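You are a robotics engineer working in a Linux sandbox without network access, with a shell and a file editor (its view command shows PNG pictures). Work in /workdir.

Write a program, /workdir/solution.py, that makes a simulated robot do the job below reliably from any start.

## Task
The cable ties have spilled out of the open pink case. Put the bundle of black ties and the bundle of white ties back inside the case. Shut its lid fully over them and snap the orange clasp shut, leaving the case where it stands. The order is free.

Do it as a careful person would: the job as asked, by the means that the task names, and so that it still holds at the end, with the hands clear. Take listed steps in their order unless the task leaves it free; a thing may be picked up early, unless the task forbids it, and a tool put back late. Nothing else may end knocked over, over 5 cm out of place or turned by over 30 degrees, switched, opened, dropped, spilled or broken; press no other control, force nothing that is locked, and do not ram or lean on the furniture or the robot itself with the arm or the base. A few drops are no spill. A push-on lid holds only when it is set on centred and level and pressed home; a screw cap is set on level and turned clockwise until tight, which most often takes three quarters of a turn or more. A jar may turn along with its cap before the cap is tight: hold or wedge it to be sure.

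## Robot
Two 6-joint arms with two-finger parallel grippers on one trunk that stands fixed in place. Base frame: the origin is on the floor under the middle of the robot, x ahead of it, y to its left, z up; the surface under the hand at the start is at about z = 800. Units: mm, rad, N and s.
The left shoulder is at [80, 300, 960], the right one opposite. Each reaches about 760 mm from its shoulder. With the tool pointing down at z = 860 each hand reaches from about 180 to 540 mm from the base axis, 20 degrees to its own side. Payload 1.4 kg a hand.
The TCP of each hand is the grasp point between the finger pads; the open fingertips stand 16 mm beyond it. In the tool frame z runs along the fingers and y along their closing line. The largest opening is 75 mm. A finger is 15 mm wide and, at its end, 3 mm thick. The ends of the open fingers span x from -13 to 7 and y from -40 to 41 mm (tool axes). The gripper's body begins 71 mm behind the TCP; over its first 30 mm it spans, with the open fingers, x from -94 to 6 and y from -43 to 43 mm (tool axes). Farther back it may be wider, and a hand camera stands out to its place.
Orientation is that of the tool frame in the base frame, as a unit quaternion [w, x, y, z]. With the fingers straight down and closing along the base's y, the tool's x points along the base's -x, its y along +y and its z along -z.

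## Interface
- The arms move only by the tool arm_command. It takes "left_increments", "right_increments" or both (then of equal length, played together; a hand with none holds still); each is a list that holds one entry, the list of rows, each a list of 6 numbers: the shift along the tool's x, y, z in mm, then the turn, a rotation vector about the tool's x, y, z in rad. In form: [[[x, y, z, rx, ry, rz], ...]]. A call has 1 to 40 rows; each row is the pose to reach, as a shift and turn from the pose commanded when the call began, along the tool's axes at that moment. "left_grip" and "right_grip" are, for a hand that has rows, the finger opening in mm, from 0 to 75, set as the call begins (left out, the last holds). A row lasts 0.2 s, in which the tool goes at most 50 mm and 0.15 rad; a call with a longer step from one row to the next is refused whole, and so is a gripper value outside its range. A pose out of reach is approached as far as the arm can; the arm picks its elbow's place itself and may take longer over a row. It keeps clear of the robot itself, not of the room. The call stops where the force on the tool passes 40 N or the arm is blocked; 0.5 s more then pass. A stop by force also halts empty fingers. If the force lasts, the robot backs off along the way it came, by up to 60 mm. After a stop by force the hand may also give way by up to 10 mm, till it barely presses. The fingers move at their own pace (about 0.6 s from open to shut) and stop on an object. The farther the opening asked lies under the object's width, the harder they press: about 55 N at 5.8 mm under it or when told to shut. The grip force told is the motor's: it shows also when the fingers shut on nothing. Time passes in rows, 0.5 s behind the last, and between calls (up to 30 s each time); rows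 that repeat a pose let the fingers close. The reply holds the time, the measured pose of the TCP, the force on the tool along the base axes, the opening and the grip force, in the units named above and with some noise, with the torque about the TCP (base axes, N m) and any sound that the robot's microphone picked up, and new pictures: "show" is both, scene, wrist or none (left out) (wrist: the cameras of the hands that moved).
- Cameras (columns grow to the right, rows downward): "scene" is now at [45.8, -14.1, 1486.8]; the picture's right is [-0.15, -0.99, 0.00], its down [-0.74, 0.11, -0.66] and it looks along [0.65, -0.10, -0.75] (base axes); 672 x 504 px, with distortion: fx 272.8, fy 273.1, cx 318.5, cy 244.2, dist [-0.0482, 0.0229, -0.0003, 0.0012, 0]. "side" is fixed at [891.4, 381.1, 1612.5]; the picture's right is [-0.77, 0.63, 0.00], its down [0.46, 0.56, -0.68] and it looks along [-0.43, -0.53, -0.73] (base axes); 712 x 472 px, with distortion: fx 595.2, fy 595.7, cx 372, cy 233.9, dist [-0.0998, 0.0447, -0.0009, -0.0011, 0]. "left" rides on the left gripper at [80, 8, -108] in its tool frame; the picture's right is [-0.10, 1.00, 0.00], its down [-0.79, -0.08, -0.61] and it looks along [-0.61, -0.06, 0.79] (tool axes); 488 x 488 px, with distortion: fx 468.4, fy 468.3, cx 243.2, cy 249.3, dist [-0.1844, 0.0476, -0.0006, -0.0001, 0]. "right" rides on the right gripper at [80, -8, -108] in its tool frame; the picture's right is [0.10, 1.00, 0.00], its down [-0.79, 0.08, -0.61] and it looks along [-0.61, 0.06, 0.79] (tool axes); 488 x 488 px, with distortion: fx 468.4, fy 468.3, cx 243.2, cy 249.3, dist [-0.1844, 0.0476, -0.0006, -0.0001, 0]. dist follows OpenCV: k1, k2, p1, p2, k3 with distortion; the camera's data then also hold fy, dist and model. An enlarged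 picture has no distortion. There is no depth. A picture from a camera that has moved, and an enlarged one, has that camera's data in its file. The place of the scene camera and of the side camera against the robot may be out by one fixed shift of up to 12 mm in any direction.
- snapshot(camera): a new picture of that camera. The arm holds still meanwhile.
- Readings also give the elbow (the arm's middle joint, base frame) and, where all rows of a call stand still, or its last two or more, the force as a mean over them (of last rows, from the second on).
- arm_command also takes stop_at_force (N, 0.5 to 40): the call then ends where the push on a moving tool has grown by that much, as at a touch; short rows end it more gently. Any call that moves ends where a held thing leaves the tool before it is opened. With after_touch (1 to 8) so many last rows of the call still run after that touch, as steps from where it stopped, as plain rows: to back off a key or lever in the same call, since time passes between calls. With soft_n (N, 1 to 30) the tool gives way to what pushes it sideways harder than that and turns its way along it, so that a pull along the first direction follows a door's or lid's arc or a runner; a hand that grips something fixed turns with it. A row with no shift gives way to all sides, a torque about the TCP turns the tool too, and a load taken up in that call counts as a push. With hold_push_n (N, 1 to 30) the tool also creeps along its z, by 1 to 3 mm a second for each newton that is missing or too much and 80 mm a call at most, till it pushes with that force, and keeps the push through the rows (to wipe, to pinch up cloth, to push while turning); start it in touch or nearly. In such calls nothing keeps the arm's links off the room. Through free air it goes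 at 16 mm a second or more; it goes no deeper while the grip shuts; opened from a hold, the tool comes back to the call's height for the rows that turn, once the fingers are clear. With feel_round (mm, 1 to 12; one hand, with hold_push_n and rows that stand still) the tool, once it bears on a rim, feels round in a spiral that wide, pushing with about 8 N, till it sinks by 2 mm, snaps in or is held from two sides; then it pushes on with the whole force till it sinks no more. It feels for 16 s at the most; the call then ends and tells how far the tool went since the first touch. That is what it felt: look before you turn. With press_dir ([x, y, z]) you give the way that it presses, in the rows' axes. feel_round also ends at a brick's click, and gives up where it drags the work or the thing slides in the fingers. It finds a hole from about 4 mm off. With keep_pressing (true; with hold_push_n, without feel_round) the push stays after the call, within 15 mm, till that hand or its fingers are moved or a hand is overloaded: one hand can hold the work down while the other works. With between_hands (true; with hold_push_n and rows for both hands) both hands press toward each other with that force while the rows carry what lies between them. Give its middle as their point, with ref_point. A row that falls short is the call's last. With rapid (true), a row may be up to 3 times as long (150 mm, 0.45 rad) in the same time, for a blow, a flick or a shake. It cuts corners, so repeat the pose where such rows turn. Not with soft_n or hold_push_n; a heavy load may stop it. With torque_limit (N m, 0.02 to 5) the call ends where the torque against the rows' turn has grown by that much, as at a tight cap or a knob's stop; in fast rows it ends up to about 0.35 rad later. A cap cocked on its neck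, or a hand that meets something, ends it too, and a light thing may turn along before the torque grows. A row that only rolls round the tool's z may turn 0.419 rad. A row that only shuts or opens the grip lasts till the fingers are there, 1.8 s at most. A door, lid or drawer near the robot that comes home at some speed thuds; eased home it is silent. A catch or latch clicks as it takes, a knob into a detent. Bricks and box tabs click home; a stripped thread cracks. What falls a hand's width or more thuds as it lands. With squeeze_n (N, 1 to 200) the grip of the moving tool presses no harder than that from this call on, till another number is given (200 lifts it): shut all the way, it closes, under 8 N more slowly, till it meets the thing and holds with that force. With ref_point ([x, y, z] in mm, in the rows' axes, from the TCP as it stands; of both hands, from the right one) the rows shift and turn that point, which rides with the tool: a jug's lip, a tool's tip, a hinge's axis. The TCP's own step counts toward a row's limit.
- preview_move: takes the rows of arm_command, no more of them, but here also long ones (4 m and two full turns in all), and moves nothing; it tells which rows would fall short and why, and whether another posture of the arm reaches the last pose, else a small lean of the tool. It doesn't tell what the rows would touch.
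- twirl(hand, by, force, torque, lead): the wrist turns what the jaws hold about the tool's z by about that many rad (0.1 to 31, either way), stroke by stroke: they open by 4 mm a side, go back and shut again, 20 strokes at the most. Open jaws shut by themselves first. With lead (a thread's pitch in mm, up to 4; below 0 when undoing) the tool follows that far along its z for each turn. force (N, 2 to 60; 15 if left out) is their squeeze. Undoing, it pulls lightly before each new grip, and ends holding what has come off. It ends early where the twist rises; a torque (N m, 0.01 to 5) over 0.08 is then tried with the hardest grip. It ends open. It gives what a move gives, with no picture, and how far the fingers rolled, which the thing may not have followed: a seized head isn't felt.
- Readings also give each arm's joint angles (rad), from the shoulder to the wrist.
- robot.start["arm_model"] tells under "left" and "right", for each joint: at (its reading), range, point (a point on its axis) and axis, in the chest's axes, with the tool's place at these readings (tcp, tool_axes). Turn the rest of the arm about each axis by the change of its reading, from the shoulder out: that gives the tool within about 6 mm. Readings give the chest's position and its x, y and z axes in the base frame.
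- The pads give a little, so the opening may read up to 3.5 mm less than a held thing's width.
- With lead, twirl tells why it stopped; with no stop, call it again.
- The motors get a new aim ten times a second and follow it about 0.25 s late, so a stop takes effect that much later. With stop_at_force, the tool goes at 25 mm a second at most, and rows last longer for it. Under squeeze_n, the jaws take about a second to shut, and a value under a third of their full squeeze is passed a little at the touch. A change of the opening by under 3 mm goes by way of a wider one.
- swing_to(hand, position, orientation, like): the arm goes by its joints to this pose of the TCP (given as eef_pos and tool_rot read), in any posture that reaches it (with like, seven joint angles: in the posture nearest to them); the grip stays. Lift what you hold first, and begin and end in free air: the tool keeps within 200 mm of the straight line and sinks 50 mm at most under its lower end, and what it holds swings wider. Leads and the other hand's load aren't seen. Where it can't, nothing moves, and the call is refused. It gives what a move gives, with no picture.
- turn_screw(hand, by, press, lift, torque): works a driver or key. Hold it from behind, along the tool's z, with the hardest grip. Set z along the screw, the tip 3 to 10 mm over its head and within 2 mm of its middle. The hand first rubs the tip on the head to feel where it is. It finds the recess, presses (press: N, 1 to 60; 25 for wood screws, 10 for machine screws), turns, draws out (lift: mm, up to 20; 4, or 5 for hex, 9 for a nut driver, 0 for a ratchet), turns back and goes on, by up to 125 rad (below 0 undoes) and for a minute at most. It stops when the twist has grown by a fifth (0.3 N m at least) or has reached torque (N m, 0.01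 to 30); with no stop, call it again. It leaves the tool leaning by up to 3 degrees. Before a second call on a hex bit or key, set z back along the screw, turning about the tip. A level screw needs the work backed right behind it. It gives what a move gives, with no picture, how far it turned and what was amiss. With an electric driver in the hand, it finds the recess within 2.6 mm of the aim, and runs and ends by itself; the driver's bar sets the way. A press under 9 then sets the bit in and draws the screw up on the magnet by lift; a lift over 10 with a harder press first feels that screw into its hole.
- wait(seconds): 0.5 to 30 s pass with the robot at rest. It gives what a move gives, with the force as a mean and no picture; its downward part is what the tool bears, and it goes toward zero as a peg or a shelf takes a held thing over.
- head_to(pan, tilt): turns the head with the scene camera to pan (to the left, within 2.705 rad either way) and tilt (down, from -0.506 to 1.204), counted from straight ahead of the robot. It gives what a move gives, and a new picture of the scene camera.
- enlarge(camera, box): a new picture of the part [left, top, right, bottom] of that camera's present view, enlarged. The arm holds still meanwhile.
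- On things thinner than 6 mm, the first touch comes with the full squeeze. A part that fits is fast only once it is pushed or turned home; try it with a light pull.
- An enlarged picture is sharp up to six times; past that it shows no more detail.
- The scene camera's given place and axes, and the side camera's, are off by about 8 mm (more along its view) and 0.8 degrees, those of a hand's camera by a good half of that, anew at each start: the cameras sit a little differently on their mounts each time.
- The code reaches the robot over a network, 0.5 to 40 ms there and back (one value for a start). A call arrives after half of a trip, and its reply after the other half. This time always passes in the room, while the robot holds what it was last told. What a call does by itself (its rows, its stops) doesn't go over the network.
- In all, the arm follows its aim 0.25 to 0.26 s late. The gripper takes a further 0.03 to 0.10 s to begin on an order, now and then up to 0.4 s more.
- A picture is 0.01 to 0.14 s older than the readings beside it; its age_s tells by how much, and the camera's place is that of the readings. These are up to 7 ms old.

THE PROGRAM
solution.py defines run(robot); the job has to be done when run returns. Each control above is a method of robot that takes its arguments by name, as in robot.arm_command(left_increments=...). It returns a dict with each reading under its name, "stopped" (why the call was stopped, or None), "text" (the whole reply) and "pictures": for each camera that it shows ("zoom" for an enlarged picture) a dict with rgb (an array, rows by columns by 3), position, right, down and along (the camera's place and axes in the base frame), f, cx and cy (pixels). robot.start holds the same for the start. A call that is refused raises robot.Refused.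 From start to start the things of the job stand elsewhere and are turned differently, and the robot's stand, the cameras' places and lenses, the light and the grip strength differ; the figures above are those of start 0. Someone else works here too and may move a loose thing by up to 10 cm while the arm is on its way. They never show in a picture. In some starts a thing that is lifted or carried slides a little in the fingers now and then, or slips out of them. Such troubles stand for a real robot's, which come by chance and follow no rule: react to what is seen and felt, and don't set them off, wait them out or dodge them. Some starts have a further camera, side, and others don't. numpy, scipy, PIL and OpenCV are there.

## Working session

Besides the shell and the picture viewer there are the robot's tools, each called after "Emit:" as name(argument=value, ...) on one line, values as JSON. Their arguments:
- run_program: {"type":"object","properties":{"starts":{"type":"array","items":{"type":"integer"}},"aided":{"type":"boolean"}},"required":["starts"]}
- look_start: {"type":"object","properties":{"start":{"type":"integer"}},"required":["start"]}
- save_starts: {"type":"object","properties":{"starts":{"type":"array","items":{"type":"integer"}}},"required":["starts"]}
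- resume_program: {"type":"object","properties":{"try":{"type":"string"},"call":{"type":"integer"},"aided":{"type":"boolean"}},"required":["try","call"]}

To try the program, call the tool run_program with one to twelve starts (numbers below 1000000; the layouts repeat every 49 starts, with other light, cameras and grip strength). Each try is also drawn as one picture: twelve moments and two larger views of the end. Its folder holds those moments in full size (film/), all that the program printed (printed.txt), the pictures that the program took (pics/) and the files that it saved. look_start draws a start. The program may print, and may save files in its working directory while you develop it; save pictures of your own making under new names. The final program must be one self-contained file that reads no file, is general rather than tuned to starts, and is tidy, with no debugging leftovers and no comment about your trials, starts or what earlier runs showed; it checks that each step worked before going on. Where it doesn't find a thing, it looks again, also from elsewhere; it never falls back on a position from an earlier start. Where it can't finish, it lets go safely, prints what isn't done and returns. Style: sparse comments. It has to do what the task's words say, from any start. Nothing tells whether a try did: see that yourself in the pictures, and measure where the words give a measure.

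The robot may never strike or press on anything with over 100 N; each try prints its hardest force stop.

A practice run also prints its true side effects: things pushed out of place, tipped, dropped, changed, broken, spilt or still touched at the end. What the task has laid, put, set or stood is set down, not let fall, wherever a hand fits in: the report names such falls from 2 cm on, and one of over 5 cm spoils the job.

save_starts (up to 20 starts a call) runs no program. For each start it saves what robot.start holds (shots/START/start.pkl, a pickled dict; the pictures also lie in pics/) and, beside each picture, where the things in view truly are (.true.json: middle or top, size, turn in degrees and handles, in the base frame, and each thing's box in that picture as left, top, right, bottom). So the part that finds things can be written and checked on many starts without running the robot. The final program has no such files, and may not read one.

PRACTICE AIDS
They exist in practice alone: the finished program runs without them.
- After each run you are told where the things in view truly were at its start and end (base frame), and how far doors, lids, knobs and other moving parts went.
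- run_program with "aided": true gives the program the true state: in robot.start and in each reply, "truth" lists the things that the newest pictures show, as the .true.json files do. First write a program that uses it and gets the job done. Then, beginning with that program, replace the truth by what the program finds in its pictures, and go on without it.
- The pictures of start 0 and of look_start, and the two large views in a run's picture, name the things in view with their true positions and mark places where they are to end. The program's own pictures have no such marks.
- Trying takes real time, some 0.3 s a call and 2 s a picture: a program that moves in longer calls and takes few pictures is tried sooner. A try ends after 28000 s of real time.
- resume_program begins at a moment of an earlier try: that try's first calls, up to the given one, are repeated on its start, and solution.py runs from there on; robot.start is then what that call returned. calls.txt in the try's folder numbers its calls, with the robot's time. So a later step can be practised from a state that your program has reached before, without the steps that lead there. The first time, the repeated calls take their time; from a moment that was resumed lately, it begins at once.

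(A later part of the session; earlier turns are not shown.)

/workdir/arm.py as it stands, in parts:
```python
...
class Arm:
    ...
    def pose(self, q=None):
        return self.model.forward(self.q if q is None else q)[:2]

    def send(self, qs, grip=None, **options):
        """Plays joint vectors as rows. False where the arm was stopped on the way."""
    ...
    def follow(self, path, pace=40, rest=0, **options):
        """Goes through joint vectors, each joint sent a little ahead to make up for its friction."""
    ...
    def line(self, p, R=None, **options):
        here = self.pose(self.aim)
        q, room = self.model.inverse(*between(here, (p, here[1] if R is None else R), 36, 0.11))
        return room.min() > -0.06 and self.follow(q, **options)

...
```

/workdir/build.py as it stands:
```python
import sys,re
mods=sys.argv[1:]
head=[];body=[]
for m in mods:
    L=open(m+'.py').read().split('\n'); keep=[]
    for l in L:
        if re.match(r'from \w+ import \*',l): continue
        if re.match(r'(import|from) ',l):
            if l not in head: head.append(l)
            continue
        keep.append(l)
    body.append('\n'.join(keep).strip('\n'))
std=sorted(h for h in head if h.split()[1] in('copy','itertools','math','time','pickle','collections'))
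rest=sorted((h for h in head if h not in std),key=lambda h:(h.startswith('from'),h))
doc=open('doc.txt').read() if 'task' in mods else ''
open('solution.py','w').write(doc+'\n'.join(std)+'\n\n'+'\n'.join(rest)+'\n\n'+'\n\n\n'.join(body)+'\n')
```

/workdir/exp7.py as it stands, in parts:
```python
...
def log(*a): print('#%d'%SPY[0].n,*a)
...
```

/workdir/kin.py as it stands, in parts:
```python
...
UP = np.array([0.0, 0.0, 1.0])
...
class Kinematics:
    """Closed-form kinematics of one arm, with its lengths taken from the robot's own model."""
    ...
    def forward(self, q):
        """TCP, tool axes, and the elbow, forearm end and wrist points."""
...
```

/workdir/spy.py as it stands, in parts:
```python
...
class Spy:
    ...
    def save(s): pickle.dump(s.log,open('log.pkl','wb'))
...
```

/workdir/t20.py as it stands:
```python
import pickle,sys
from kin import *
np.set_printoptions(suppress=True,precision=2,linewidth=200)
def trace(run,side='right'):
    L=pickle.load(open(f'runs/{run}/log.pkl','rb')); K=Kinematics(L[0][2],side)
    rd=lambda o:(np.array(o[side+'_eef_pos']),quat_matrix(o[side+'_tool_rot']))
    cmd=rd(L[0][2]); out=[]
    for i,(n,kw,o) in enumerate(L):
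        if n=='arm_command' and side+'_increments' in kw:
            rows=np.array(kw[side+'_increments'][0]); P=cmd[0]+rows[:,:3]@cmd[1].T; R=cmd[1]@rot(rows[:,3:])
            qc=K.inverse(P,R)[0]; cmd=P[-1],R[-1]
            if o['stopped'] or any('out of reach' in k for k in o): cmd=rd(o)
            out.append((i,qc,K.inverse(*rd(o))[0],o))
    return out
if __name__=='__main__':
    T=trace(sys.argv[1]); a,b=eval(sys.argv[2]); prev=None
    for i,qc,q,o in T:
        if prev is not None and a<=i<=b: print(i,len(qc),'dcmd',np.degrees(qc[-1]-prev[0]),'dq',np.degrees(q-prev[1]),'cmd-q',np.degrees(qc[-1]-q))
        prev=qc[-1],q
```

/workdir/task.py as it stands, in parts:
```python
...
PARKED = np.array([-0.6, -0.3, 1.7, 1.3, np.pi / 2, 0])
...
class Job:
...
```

```bash
cd /workdir && cat > t21.py <<'EOF'
from t20 import *
import cv2
run=sys.argv[1]
T=trace(run); L=pickle.load(open(f'runs/{run}/log.pkl','rb')); K=Kinematics(L[0][2],'right')
J=lambda o:np.array(o['right_joint angles'])[[0,1,3,4,5,6]]
E=np.array([np.r_[K.forward(J(o))[0]-o['right_eef_pos'],np.degrees(J(o)-q)] for i,qc,q,o in T]); print(E.mean(0),E.std(0))
I=np.array([t[0] for t in T]); C=np.degrees([t[1][-1] for t in T]); Q=np.degrees([J(t[3]) for t in T])
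im=np.full((3*330,1100,3),255,np.uint8)
for k,a in enumerate((3,108,213)):
    m=(I>=a)&(I<a+89); c=C[m]-C[m][0]; q=Q[m]-C[m][0]
    for j,col in((1,(0,0,255)),(2,(0,160,0)),(3,(255,0,0))):
        P=lambda v:np.c_[10+12*np.arange(len(v)),330*k+165-45*v].astype(np.int32)
        cv2.polylines(im,[P(c[:,j])],False,col,1); cv2.polylines(im,[P(q[:,j])],False,col,2)
    for i,qc,q,o in T:
        if a+89<=i<a+105: print(i,len(qc),'cmd-q',np.degrees(qc[-1]-J(o)),(K.forward(J(o))[0]-K.forward(qc[-1])[0]))
cv2.imwrite('v/a.png',im)
EOF
python3 t21.py 017_start47
```

```text
[ 0.11 -0.01  0.09 -0.01  0.13 -0.29  0.15 -0.01 -0.02] [0.24 0.31 0.39 0.04 0.43 0.87 0.48 0.07 0.06]
92 8 cmd-q [ 0.08  0.37 -0.1   0.17 -0.01  0.01] [ 0.91 -0.31  2.59]
93 1 cmd-q [ 0.08  0.37 -0.1   0.17 -0.12 -0.11] [ 1.03 -0.52  2.59]
94 1 cmd-q [ 0.08  0.37 -0.1   0.17 -0.12 -0.11] [ 1.03 -0.52  2.59]
95 1 cmd-q [ 0.08  0.37 -0.1   0.17 -0.12 -0.11] [ 1.03 -0.52  2.59]
96 8 cmd-q [ 0.26 -0.64 -0.02  0.47 -0.02  0.21] [ 2.2  -1.31 -4.74]
97 1 cmd-q [ 0.26 -0.64 -0.14  0.59 -0.02  0.21] [ 2.15 -1.35 -5.25]
98 1 cmd-q [ 0.26 -0.64 -0.14  0.59 -0.02  0.21] [ 2.15 -1.35 -5.25]
99 1 cmd-q [ 0.26 -0.64 -0.14  0.59 -0.14  0.21] [ 2.32 -1.63 -5.24]
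100 8 cmd-q [ 0.14 -0.74 -1.03  0.66 -0.02  0.21] [ -1.06  -2.24 -10.33]
101 1 cmd-q [ 0.14 -0.74 -0.91  0.66 -0.02  0.21] [-0.64 -1.98 -9.77]
102 1 cmd-q [ 0.14 -0.74 -0.91  0.66 -0.02  0.21] [-0.64 -1.98 -9.77]
103 1 cmd-q [ 0.14 -0.62 -0.91  0.66 -0.02  0.21] [-0.57 -1.94 -8.9 ]
104 8 cmd-q [-0.15  1.04 -1.31  0.71 -0.41 -0.39] [-1.5  -0.44  2.33]
105 1 cmd-q [-0.15  1.04 -1.2   0.71 -0.41 -0.39] [-1.12 -0.22  2.89]
106 1 cmd-q [-0.15  1.04 -1.2   0.71 -0.41 -0.39] [-1.12 -0.22  2.89]
107 1 cmd-q [-0.15  1.04 -1.2   0.71 -0.41 -0.39] [-1.12 -0.22  2.89]
197 8 cmd-q [-0.05  1.89 -5.15  2.15 -0.29  0.01] [-2.81 -1.14 -8.1 ]
198 1 cmd-q [-0.05  1.83 -5.32  1.98 -0.29  0.01] [ -3.93  -1.49 -10.22]
199 1 cmd-q [-0.05  1.83 -5.32  1.98 -0.29  0.01] [ -3.93  -1.49 -10.22]
200 1 cmd-q [-0.05  1.83 -5.32  1.98 -0.29  0.01] [ -3.93  -1.49 -10.22]
201 8 cmd-q [ 0.17  0.01  0.21 -0.47  0.04  0.5 ] [-0.34 -2.43  0.46]
202 1 cmd-q [ 0.17 -0.1   1.36 -0.87  0.04  0.5 ] [ 1.32 -1.88  5.91]
203 1 cmd-q [ 0.17 -0.1   1.36 -0.87  0.04  0.5 ] [ 1.32 -1.88  5.91]
204 1 cmd-q [ 0.17 -0.1   1.36 -0.87  0.04  0.5 ] [ 1.32 -1.88  5.91]
205 8 cmd-q [ 0.06  1.7  -5.32  2.29  0.04  0.39] [ -2.29  -1.62 -10.88]
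206 1 cmd-q [ 0.06  1.7  -5.32  2.29  0.04  0.39] [ -2.29  -1.62 -10.88]
207 1 cmd-q [ 0.06  1.7  -5.26  2.29  0.04  0.39] [ -2.16  -1.58 -10.51]
208 1 cmd-q [ 0.06  1.7  -5.26  2.29  0.04  0.39] [ -2.16  -1.58 -10.51]
209 8 cmd-q [-0.34  0.81 -4.06  0.47 -0.58 -0.17] [ -7.48  -0.03 -16.24]
210 1 cmd-q [-0.34  0.47 -3.54  0.99 -0.58 -0.17] [ -4.76   0.84 -15.53]
211 1 cmd-q [-0.34  0.47 -4.06  0.99 -0.58 -0.17] [ -6.     0.45 -18.83]
212 1 cmd-q [-0.34  0.47 -4.06  0.99 -0.58 -0.17] [ -6.     0.45 -18.83]
302 8 cmd-q [-0.08 -0.61  2.02 -1.9  -0.15  0.04] [-1.06 -0.    3.25]
303 1 cmd-q [-0.08 -0.61  2.02 -1.9  -0.15  0.04] [-1.06 -0.    3.25]
304 1 cmd-q [-0.08 -0.61  2.02 -1.9  -0.15  0.04] [-1.06 -0.    3.25]
305 1 cmd-q [-0.08 -0.61  2.02 -1.9  -0.15  0.04] [-1.06 -0.    3.25]
306 8 cmd-q [ 0.09 -1.59  1.78 -1.55  0.22  0.22] [-0.45 -0.38 -5.82]
307 1 cmd-q [ 0.09 -1.59  1.78 -1.55  0.22  0.22] [-0.45 -0.38 -5.82]
308 1 cmd-q [ 0.09 -1.59  1.78 -1.55  0.22  0.22] [-0.45 -0.38 -5.82]
309 1 cmd-q [ 0.09 -1.59  1.78 -1.55  0.22  0.22] [-0.45 -0.38 -5.82]
310 8 cmd-q [ 0.09 -1.84  1.38 -1.19  0.22  0.22] [-0.72 -0.49 -9.86]
311 1 cmd-q [ 0.09 -1.84  1.38 -1.19  0.22  0.22] [-0.72 -0.49 -9.86]
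312 1 cmd-q [ 0.09 -1.84  1.49 -1.19  0.22  0.22] [-0.32 -0.33 -9.24]
313 1 cmd-q [ 0.09 -1.84  1.49 -1.19  0.22  0.22] [-0.32 -0.33 -9.24]
314 8 cmd-q [-0.2  -0.54  2.5  -1.74 -0.15 -0.24] [-0.51  1.42  6.35]
315 1 cmd-q [-0.2  -0.54  2.55 -1.74 -0.15 -0.24] [-0.36  1.48  6.66]
316 1 cmd-q [-0.2  -0.54  2.55 -1.74 -0.15 -0.24] [-0.36  1.48  6.66]
317 1 cmd-q [-0.2  -0.54  2.55 -1.74 -0.15 -0.24] [-0.36  1.48  6.66]
```

View /workdir/v/a.png

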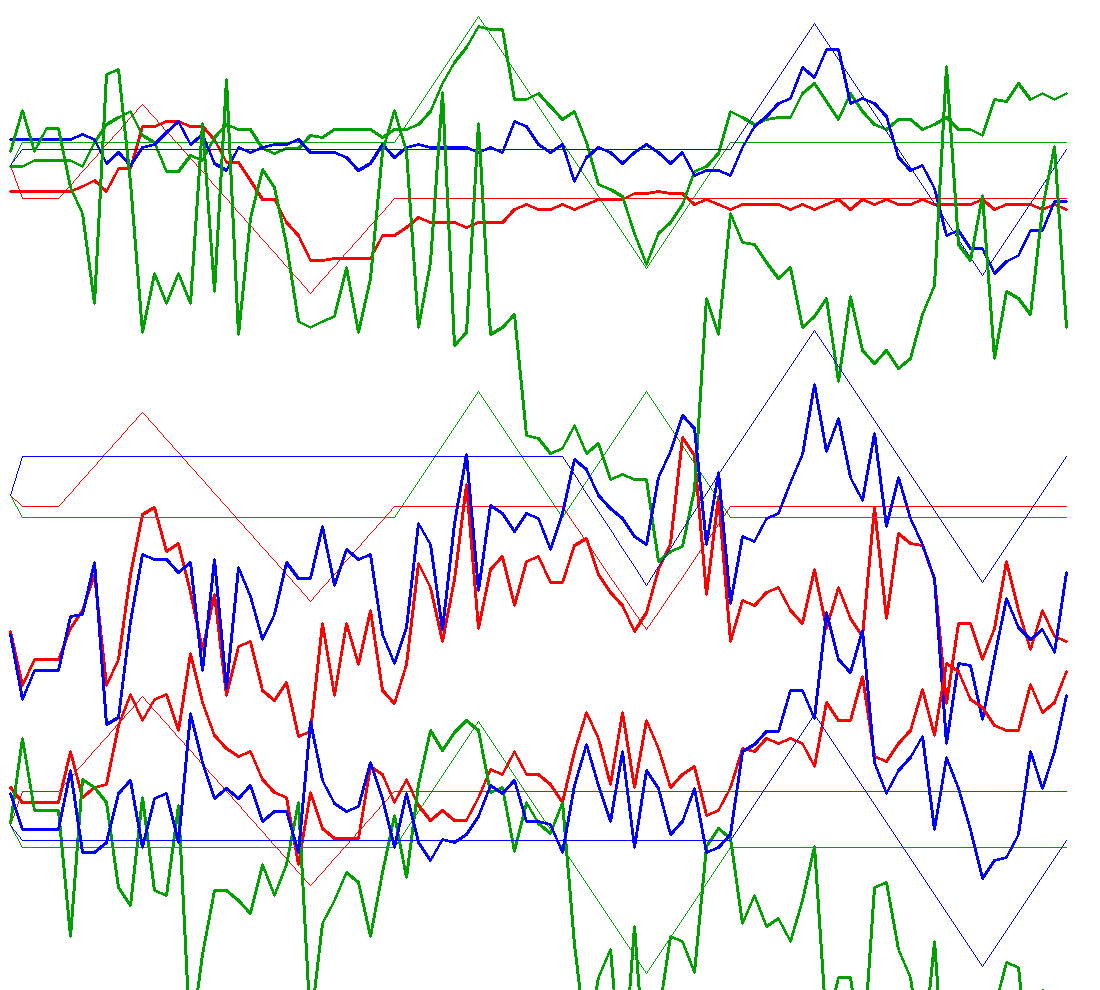

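```bash
cd /workdir && cat > t22.py <<'EOF'
from t20 import *
import cv2
run=sys.argv[1]
T=trace(run); L=pickle.load(open(f'runs/{run}/log.pkl','rb')); K=Kinematics(L[0][2],'right')
J=lambda o:np.array(o['right_joint angles'])[[0,1,3,4,5,6]]
I=np.array([t[0] for t in T]); C=K.forward(np.array([t[1][-1] for t in T]))[0]; Q=np.array([t[3]['right_eef_pos'] for t in T])
im=np.full((3*330,1100,3),255,np.uint8)
for k,a in enumerate((3,108,213)):
    m=(I>=a)&(I<a+89); c=C[m]-C[m][1]; q=Q[m]-C[m][1]
    for j,col in((0,(0,0,255)),(1,(0,160,0)),(2,(255,0,0))):
        P=lambda v:np.c_[10+12*np.arange(len(v)),330*k+165-6*v].astype(np.int32)
        cv2.polylines(im,[P(c[:,j])],False,col,1); cv2.polylines(im,[P(q[:,j])],False,col,2)
cv2.imwrite('v/a.png',im)
print(L[0][2]['right_joint angles'],L[0][2]['right_eef_pos'],L[0][2]['right_tool_rot']); print(L[120][2]['text'])
EOF
python3 t22.py 017_start47
```

```text
[-0.003, 0.468, 0.0, 1.63, 1.056, 1.564, -0.005] [393.7, -300.4, 884.2] [-0.007, -0.001, 1.0, 0.004]
time_s: 102.9
left_eef_pos: [250.3, 433.5, 1075.0]
left_tool_rot: [0.208, -0.294, 0.93, 0.068]
left_contact_force: [0.8, 0.0, 0.4]
left_moment: [0.02, -0.04, 0.1]
left_finger_gap: 74.8
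left_grip_force: 0.0
left_joint angles: [-0.607, -0.316, 0.0, 1.717, 1.299, 1.576, 0.003]
left_elbow: [8.9, 264.0, 1212.4]
right_eef_pos: [666.9, -110.8, 889.5]
right_tool_rot: [0.337, -0.141, 0.93, 0.049]
right_contact_force: [5.5, 2.3, -0.4]
right_moment: [-0.05, 0.07, 0.01]
right_finger_gap: 75.1
right_grip_force: 0.0
right_joint angles: [0.304, 1.244, 0.0, 0.335, 0.867, 1.576, 0.0]
right_elbow: [319.2, -221.1, 1047.6]
right joints allow a turn about the tool's z of: [2.094, -2.094]
chest position: [0.1, -0.0, 960.1]
chest axes: [[1.0, 0.0, 0.0], [0.0, 1.0, 0.0], [0.0, 0.0, 1.0]]
head pan, tilt: [0.127, 0.873]
```

View /workdir/v/a.png

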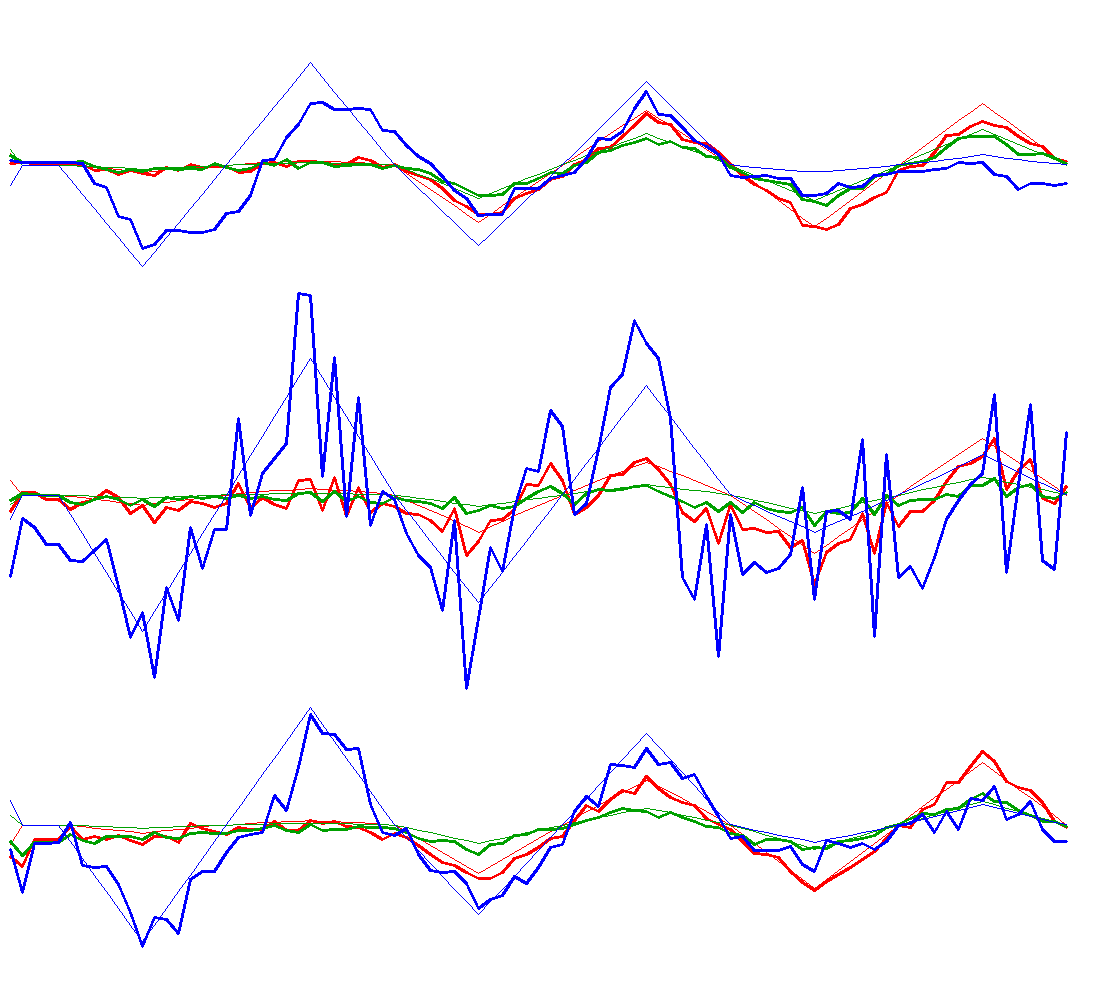

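```bash
cd /workdir && cat > exp7.py <<'EOF'
SPY=[]
def log(*a): print('#%d'%SPY[0].n,*a)
def run(robot):
    S=Spy(robot); SPY.append(S); job=Job(S)
    try:
        for arm in job.arms:
            arm.line(arm.pose()[0] + 170 * UP); arm.follow([PARKED])
        a=job.arms[0]
        def raw(q,n=1): a.send(list(np.linspace(a.aim,q,n+1)[1:])); a.aim=q
        for el in (.38,.48,.62,.9):
            q=np.array([.1,1.33-el/2,el,.85-el/2,np.pi/2,0]); 
            a.follow([q]); a.lead=np.zeros(6); p,R=a.pose(q); log('posture',q,p)
            for n,d in((1,.02),(1,2),(5,2)):
                E=[]
                for s in [1]*8+[-1]*8:
                    raw(a.aim+np.array([0,-1,0,0,0,0])*s*d/650,n); E.append(np.r_[a.pose()[0]-a.pose(a.aim)[0],np.degrees(a.reply['right_joint angles'][3]-a.aim[2])])
                E=np.array(E); print(n,d,'z',E[:,2].round(1),'\n      el',E[:,3].round(1))
    finally: S.save()
EOF
python3 build.py kin vision arm world plan task spy exp7
```

```text
(no output)
```

Emit:
run_program(starts=[47])

```text
start 47: the program ran to its end; ended at 205 s after 198 calls; force stops 0; side effects: none; picture: runs/018_start47/film.png
truly, at the start (base frame, mm): black cable tie bundle middle [354.0, 138.0, 806.0], turned -9.0 degrees; pink case middle [433.0, -98.0, 818.0], turned 9.0 degrees; white cable tie bundle middle [629.0, 35.0, 806.0], turned 53.0 degrees; pink case lid middle [421.0, -16.0, 889.0], turned to 110.0 degrees (shut 0.0, open 110.0); orange case clasp middle [544.0, -81.0, 815.0], turned to 70.0 degrees (shut 0.0, open 70.0); green pen middle [342.0, 257.0, 804.0], turned -110.0 degrees; wound stator middle [420.0, -429.0, 824.0], turned 178.0 degrees; wound stator middle [464.0, -430.0, 861.0], turned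 -92.0 degrees; wound stator middle [508.0, -429.0, 898.0], turned 179.0 degrees; wound stator middle [508.0, -430.0, 824.0], turned -89.0 degrees; wound stator middle [552.0, -429.0, 861.0], turned 179.0 degrees; wound stator middle [552.0, -431.0, 935.0], turned 180.0 degrees; slotted stator middle [372.0, 500.0, 836.0], turned -149.0 degrees; wound stator middle [419.0, -521.0, 861.0], turned -88.0 degrees; wound stator middle [375.0, -522.0, 824.0], turned 179.0 degrees; tally book middle [594.0, 223.0, 804.0], turned -172.0 degrees
truly, at the end (base frame, mm): black cable tie bundle middle [354.0, 138.0, 806.0], turned -9.0 degrees; pink case middle [433.0, -98.0, 818.0], turned 9.0 degrees; white cable tie bundle middle [629.0, 35.0, 806.0], turned 53.0 degrees; pink case lid middle [421.0, -16.0, 889.0], turned to 110.0 degrees (shut 0.0, open 110.0); orange case clasp middle [544.0, -81.0, 815.0], turned to 70.0 degrees (shut 0.0, open 70.0); wound stator middle [728.0, -430.0, 935.0], turned 178.0 degrees; wound stator middle [640.0, -430.0, 935.0], turned -179.0 degrees; wound stator middle [684.0, -429.0, 898.0], turned -92.0 degrees; black-grip vice lever middle [808.0, -50.0, 930.0], turned to 0.0 degrees (shut 0.0, open 100.0); wound stator middle [772.0, -429.0, 898.0], turned 179.0 degrees; wound stator middle [728.0, -429.0, 861.0], turned -92.0 degrees; wound stator middle [816.0, -431.0, 935.0], turned 180.0 degrees; wound stator middle [596.0, -429.0, 898.0], turned -88.0 degrees; wound stator middle [640.0, -429.0, 861.0], turned -179.0 degrees; wound stator middle [552.0, -431.0, 935.0], turned 180.0 degrees; wound stator middle [684.0, -430.0, 824.0], turned -89.0 degrees
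truly, parts that move: pink case lid turns from 0 (shut) to 110 (open) degrees: 110 at the start, 110 to 110 on the way, 110 at the end; orange case clasp turns from 0 (shut) to 70 (open) degrees: 70 at the start, 70 to 70 on the way, 70 at the end; black-grip vice lever turns from 0 (shut) to 100 (open) degrees: 0 at the start, 0 to 0 on the way, 0 at the end
#3 posture [0.1  1.14 0.38 0.66 1.57 0.  ] [ 730.2  -232.84  969.12]
1 0.02 z [-6.9 -3.8 -3.8 -7.  -7.  -7.  -7.1 -7.2 -7.2 -7.1 -7.1 -7.1 -7.2 -7.2 -7.1 -7.1] 
      el [-1.8 -3.6 -3.6 -3.1 -3.1 -3.1 -3.  -3.  -3.  -3.  -3.  -3.  -3.  -3.  -3.  -3. ]
1 2 z [-10.   -3.9  -0.2  -2.7  -5.5  -2.3  -3.7   1.   -2.5   5.2  -1.4  -3.3 -12.8  -8.2  -1.6   4.5] 
      el [-2.6  2.  -1.4 -1.  -1.5 -1.9  0.7 -2.7 -1.3  3.3  4.2  1.1  0.7  1.8  3.2  3.2]
5 2 z [  2.1  12.   -5.8 -10.3  -9.   -6.1  17.9  11.8 -25.4  11.7   0.8  -0.8  -6.2  -2.6 -10.2   3.9] 
      el [ 3.  -3.9  0.8 -3.  -0.7 -2.1 -4.5 -5.2 -5.8  0.1 -1.5  2.8  1.1  0.8  1.6 -5.1]
#52 posture [0.1  1.09 0.48 0.61 1.57 0.  ] [ 727.72 -233.09  968.81]
1 0.02 z [ 1.5 -2.7 -2.7 -2.7 -2.6 -2.5 -2.4 -2.4 -2.  -2.  -1.9 -1.8 -1.7 -1.6 -1.5 -1.4] 
      el [0.6 1.1 1.1 1.1 1.1 1.  1.  1.  1.  1.  1.  1.  0.9 0.9 0.9 0.9]
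1 2 z [ 2.4 -3.5 -5.  -5.5  6.5 -2.7  2.2 -3.5 -1.1 -1.2 -4.2 -4.7 -3.8 -0.4  2.2  2.3] 
      el [-1.8 -1.5 -0.3 -1.3 -2.8  1.1 -1.8 -0.3  0.7 -0.7  1.2 -2.1 -2.1  2.3  0.4  1.8]
5 2 z [  2.9  -3.3   0.6   1.7   3.3   4.1   0.5   1.    4.3   3.9   6.3  -7.4  -2.4  -1.  -11.1  -8.6] 
      el [-1.1 -1.9 -1.  -0.8  1.1 -0.6 -1.3  1.7 -0.3  1.1  1.3 -4.2 -0.5  2.6 -4.6 -2. ]
#101 posture [0.1  1.02 0.62 0.54 1.57 0.  ] [ 722.24 -233.64  967.6 ]
1 0.02 z [-3.   0.1  0.1  0.1  0.2  0.3  0.4  0.3  0.5  0.5  0.5  0.6  0.7  0.8  0.9  1. ] 
      el [1.9 1.2 1.2 1.1 1.1 1.1 1.1 1.1 1.1 1.1 1.  1.  1.  1.  1.  1. ]
1 2 z [-1.3  2.6 -1.5 -2.6 -5.3 -3.3 -4.8 -6.8 -5.7 -3.6 -4.9 -0.6 -3.8 -1.1  1.3  3.6] 
      el [ 1.1 -1.7 -0.2 -0.5  0.6 -0.8 -0.5 -0.1  0.   0.4  1.8 -0.3  1.6  1.   0.2 -0.1]
5 2 z [ 1.7  1.2 -0.3 -3.8 -5.4 -5.1 -8.  -9.5 -6.9 -5.5 -3.6 -1.8  3.9  2.8  1.5  3.1] 
      el [-0.2 -0.8  0.1  0.5 -0.4  0.1  0.2 -0.2 -0.9  0.8  0.1 -1.3 -1.8 -0.3 -0.5  0. ]
#150 posture [0.1  0.88 0.9  0.4  1.57 0.  ] [ 704.4  -235.43  962.55]
1 0.02 z [0.6 0.3 0.3 0.3 0.4 0.3 0.3 0.4 0.4 0.4 0.5 0.6 0.6 0.6 0.7 0.8] 
      el [-0.5 -0.5 -0.5 -0.5 -0.5 -0.5 -0.5 -0.5 -0.5 -0.5 -0.5 -0.5 -0.5 -0.6 -0.6 -0.6]
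1 2 z [ -1.2  -3.1  -4.   -6.5  -6.7  -9.1 -10.8 -10.1  -9.4  -7.3  -5.3  -2.7  -2.   -0.8   1.    2.8] 
      el [-0.6 -0.6 -0.5 -0.7 -0.6 -0.7 -1.  -0.3 -0.2 -0.2 -0.5 -0.2  0.1  0.1  0.1  0.2]
5 2 z [ 0.8  1.3 -0.3 -3.3 -5.5 -7.1 -8.4 -9.7 -7.8 -6.1 -3.8 -0.7  0.8  1.1  2.9  5.1] 
      el [-0.1 -0.7 -0.7  0.1 -0.1 -0.3  0.1 -0.1 -0.1 -0.1  0.1 -0.7 -0.3 -0.3 -0.3 -0.2]
```

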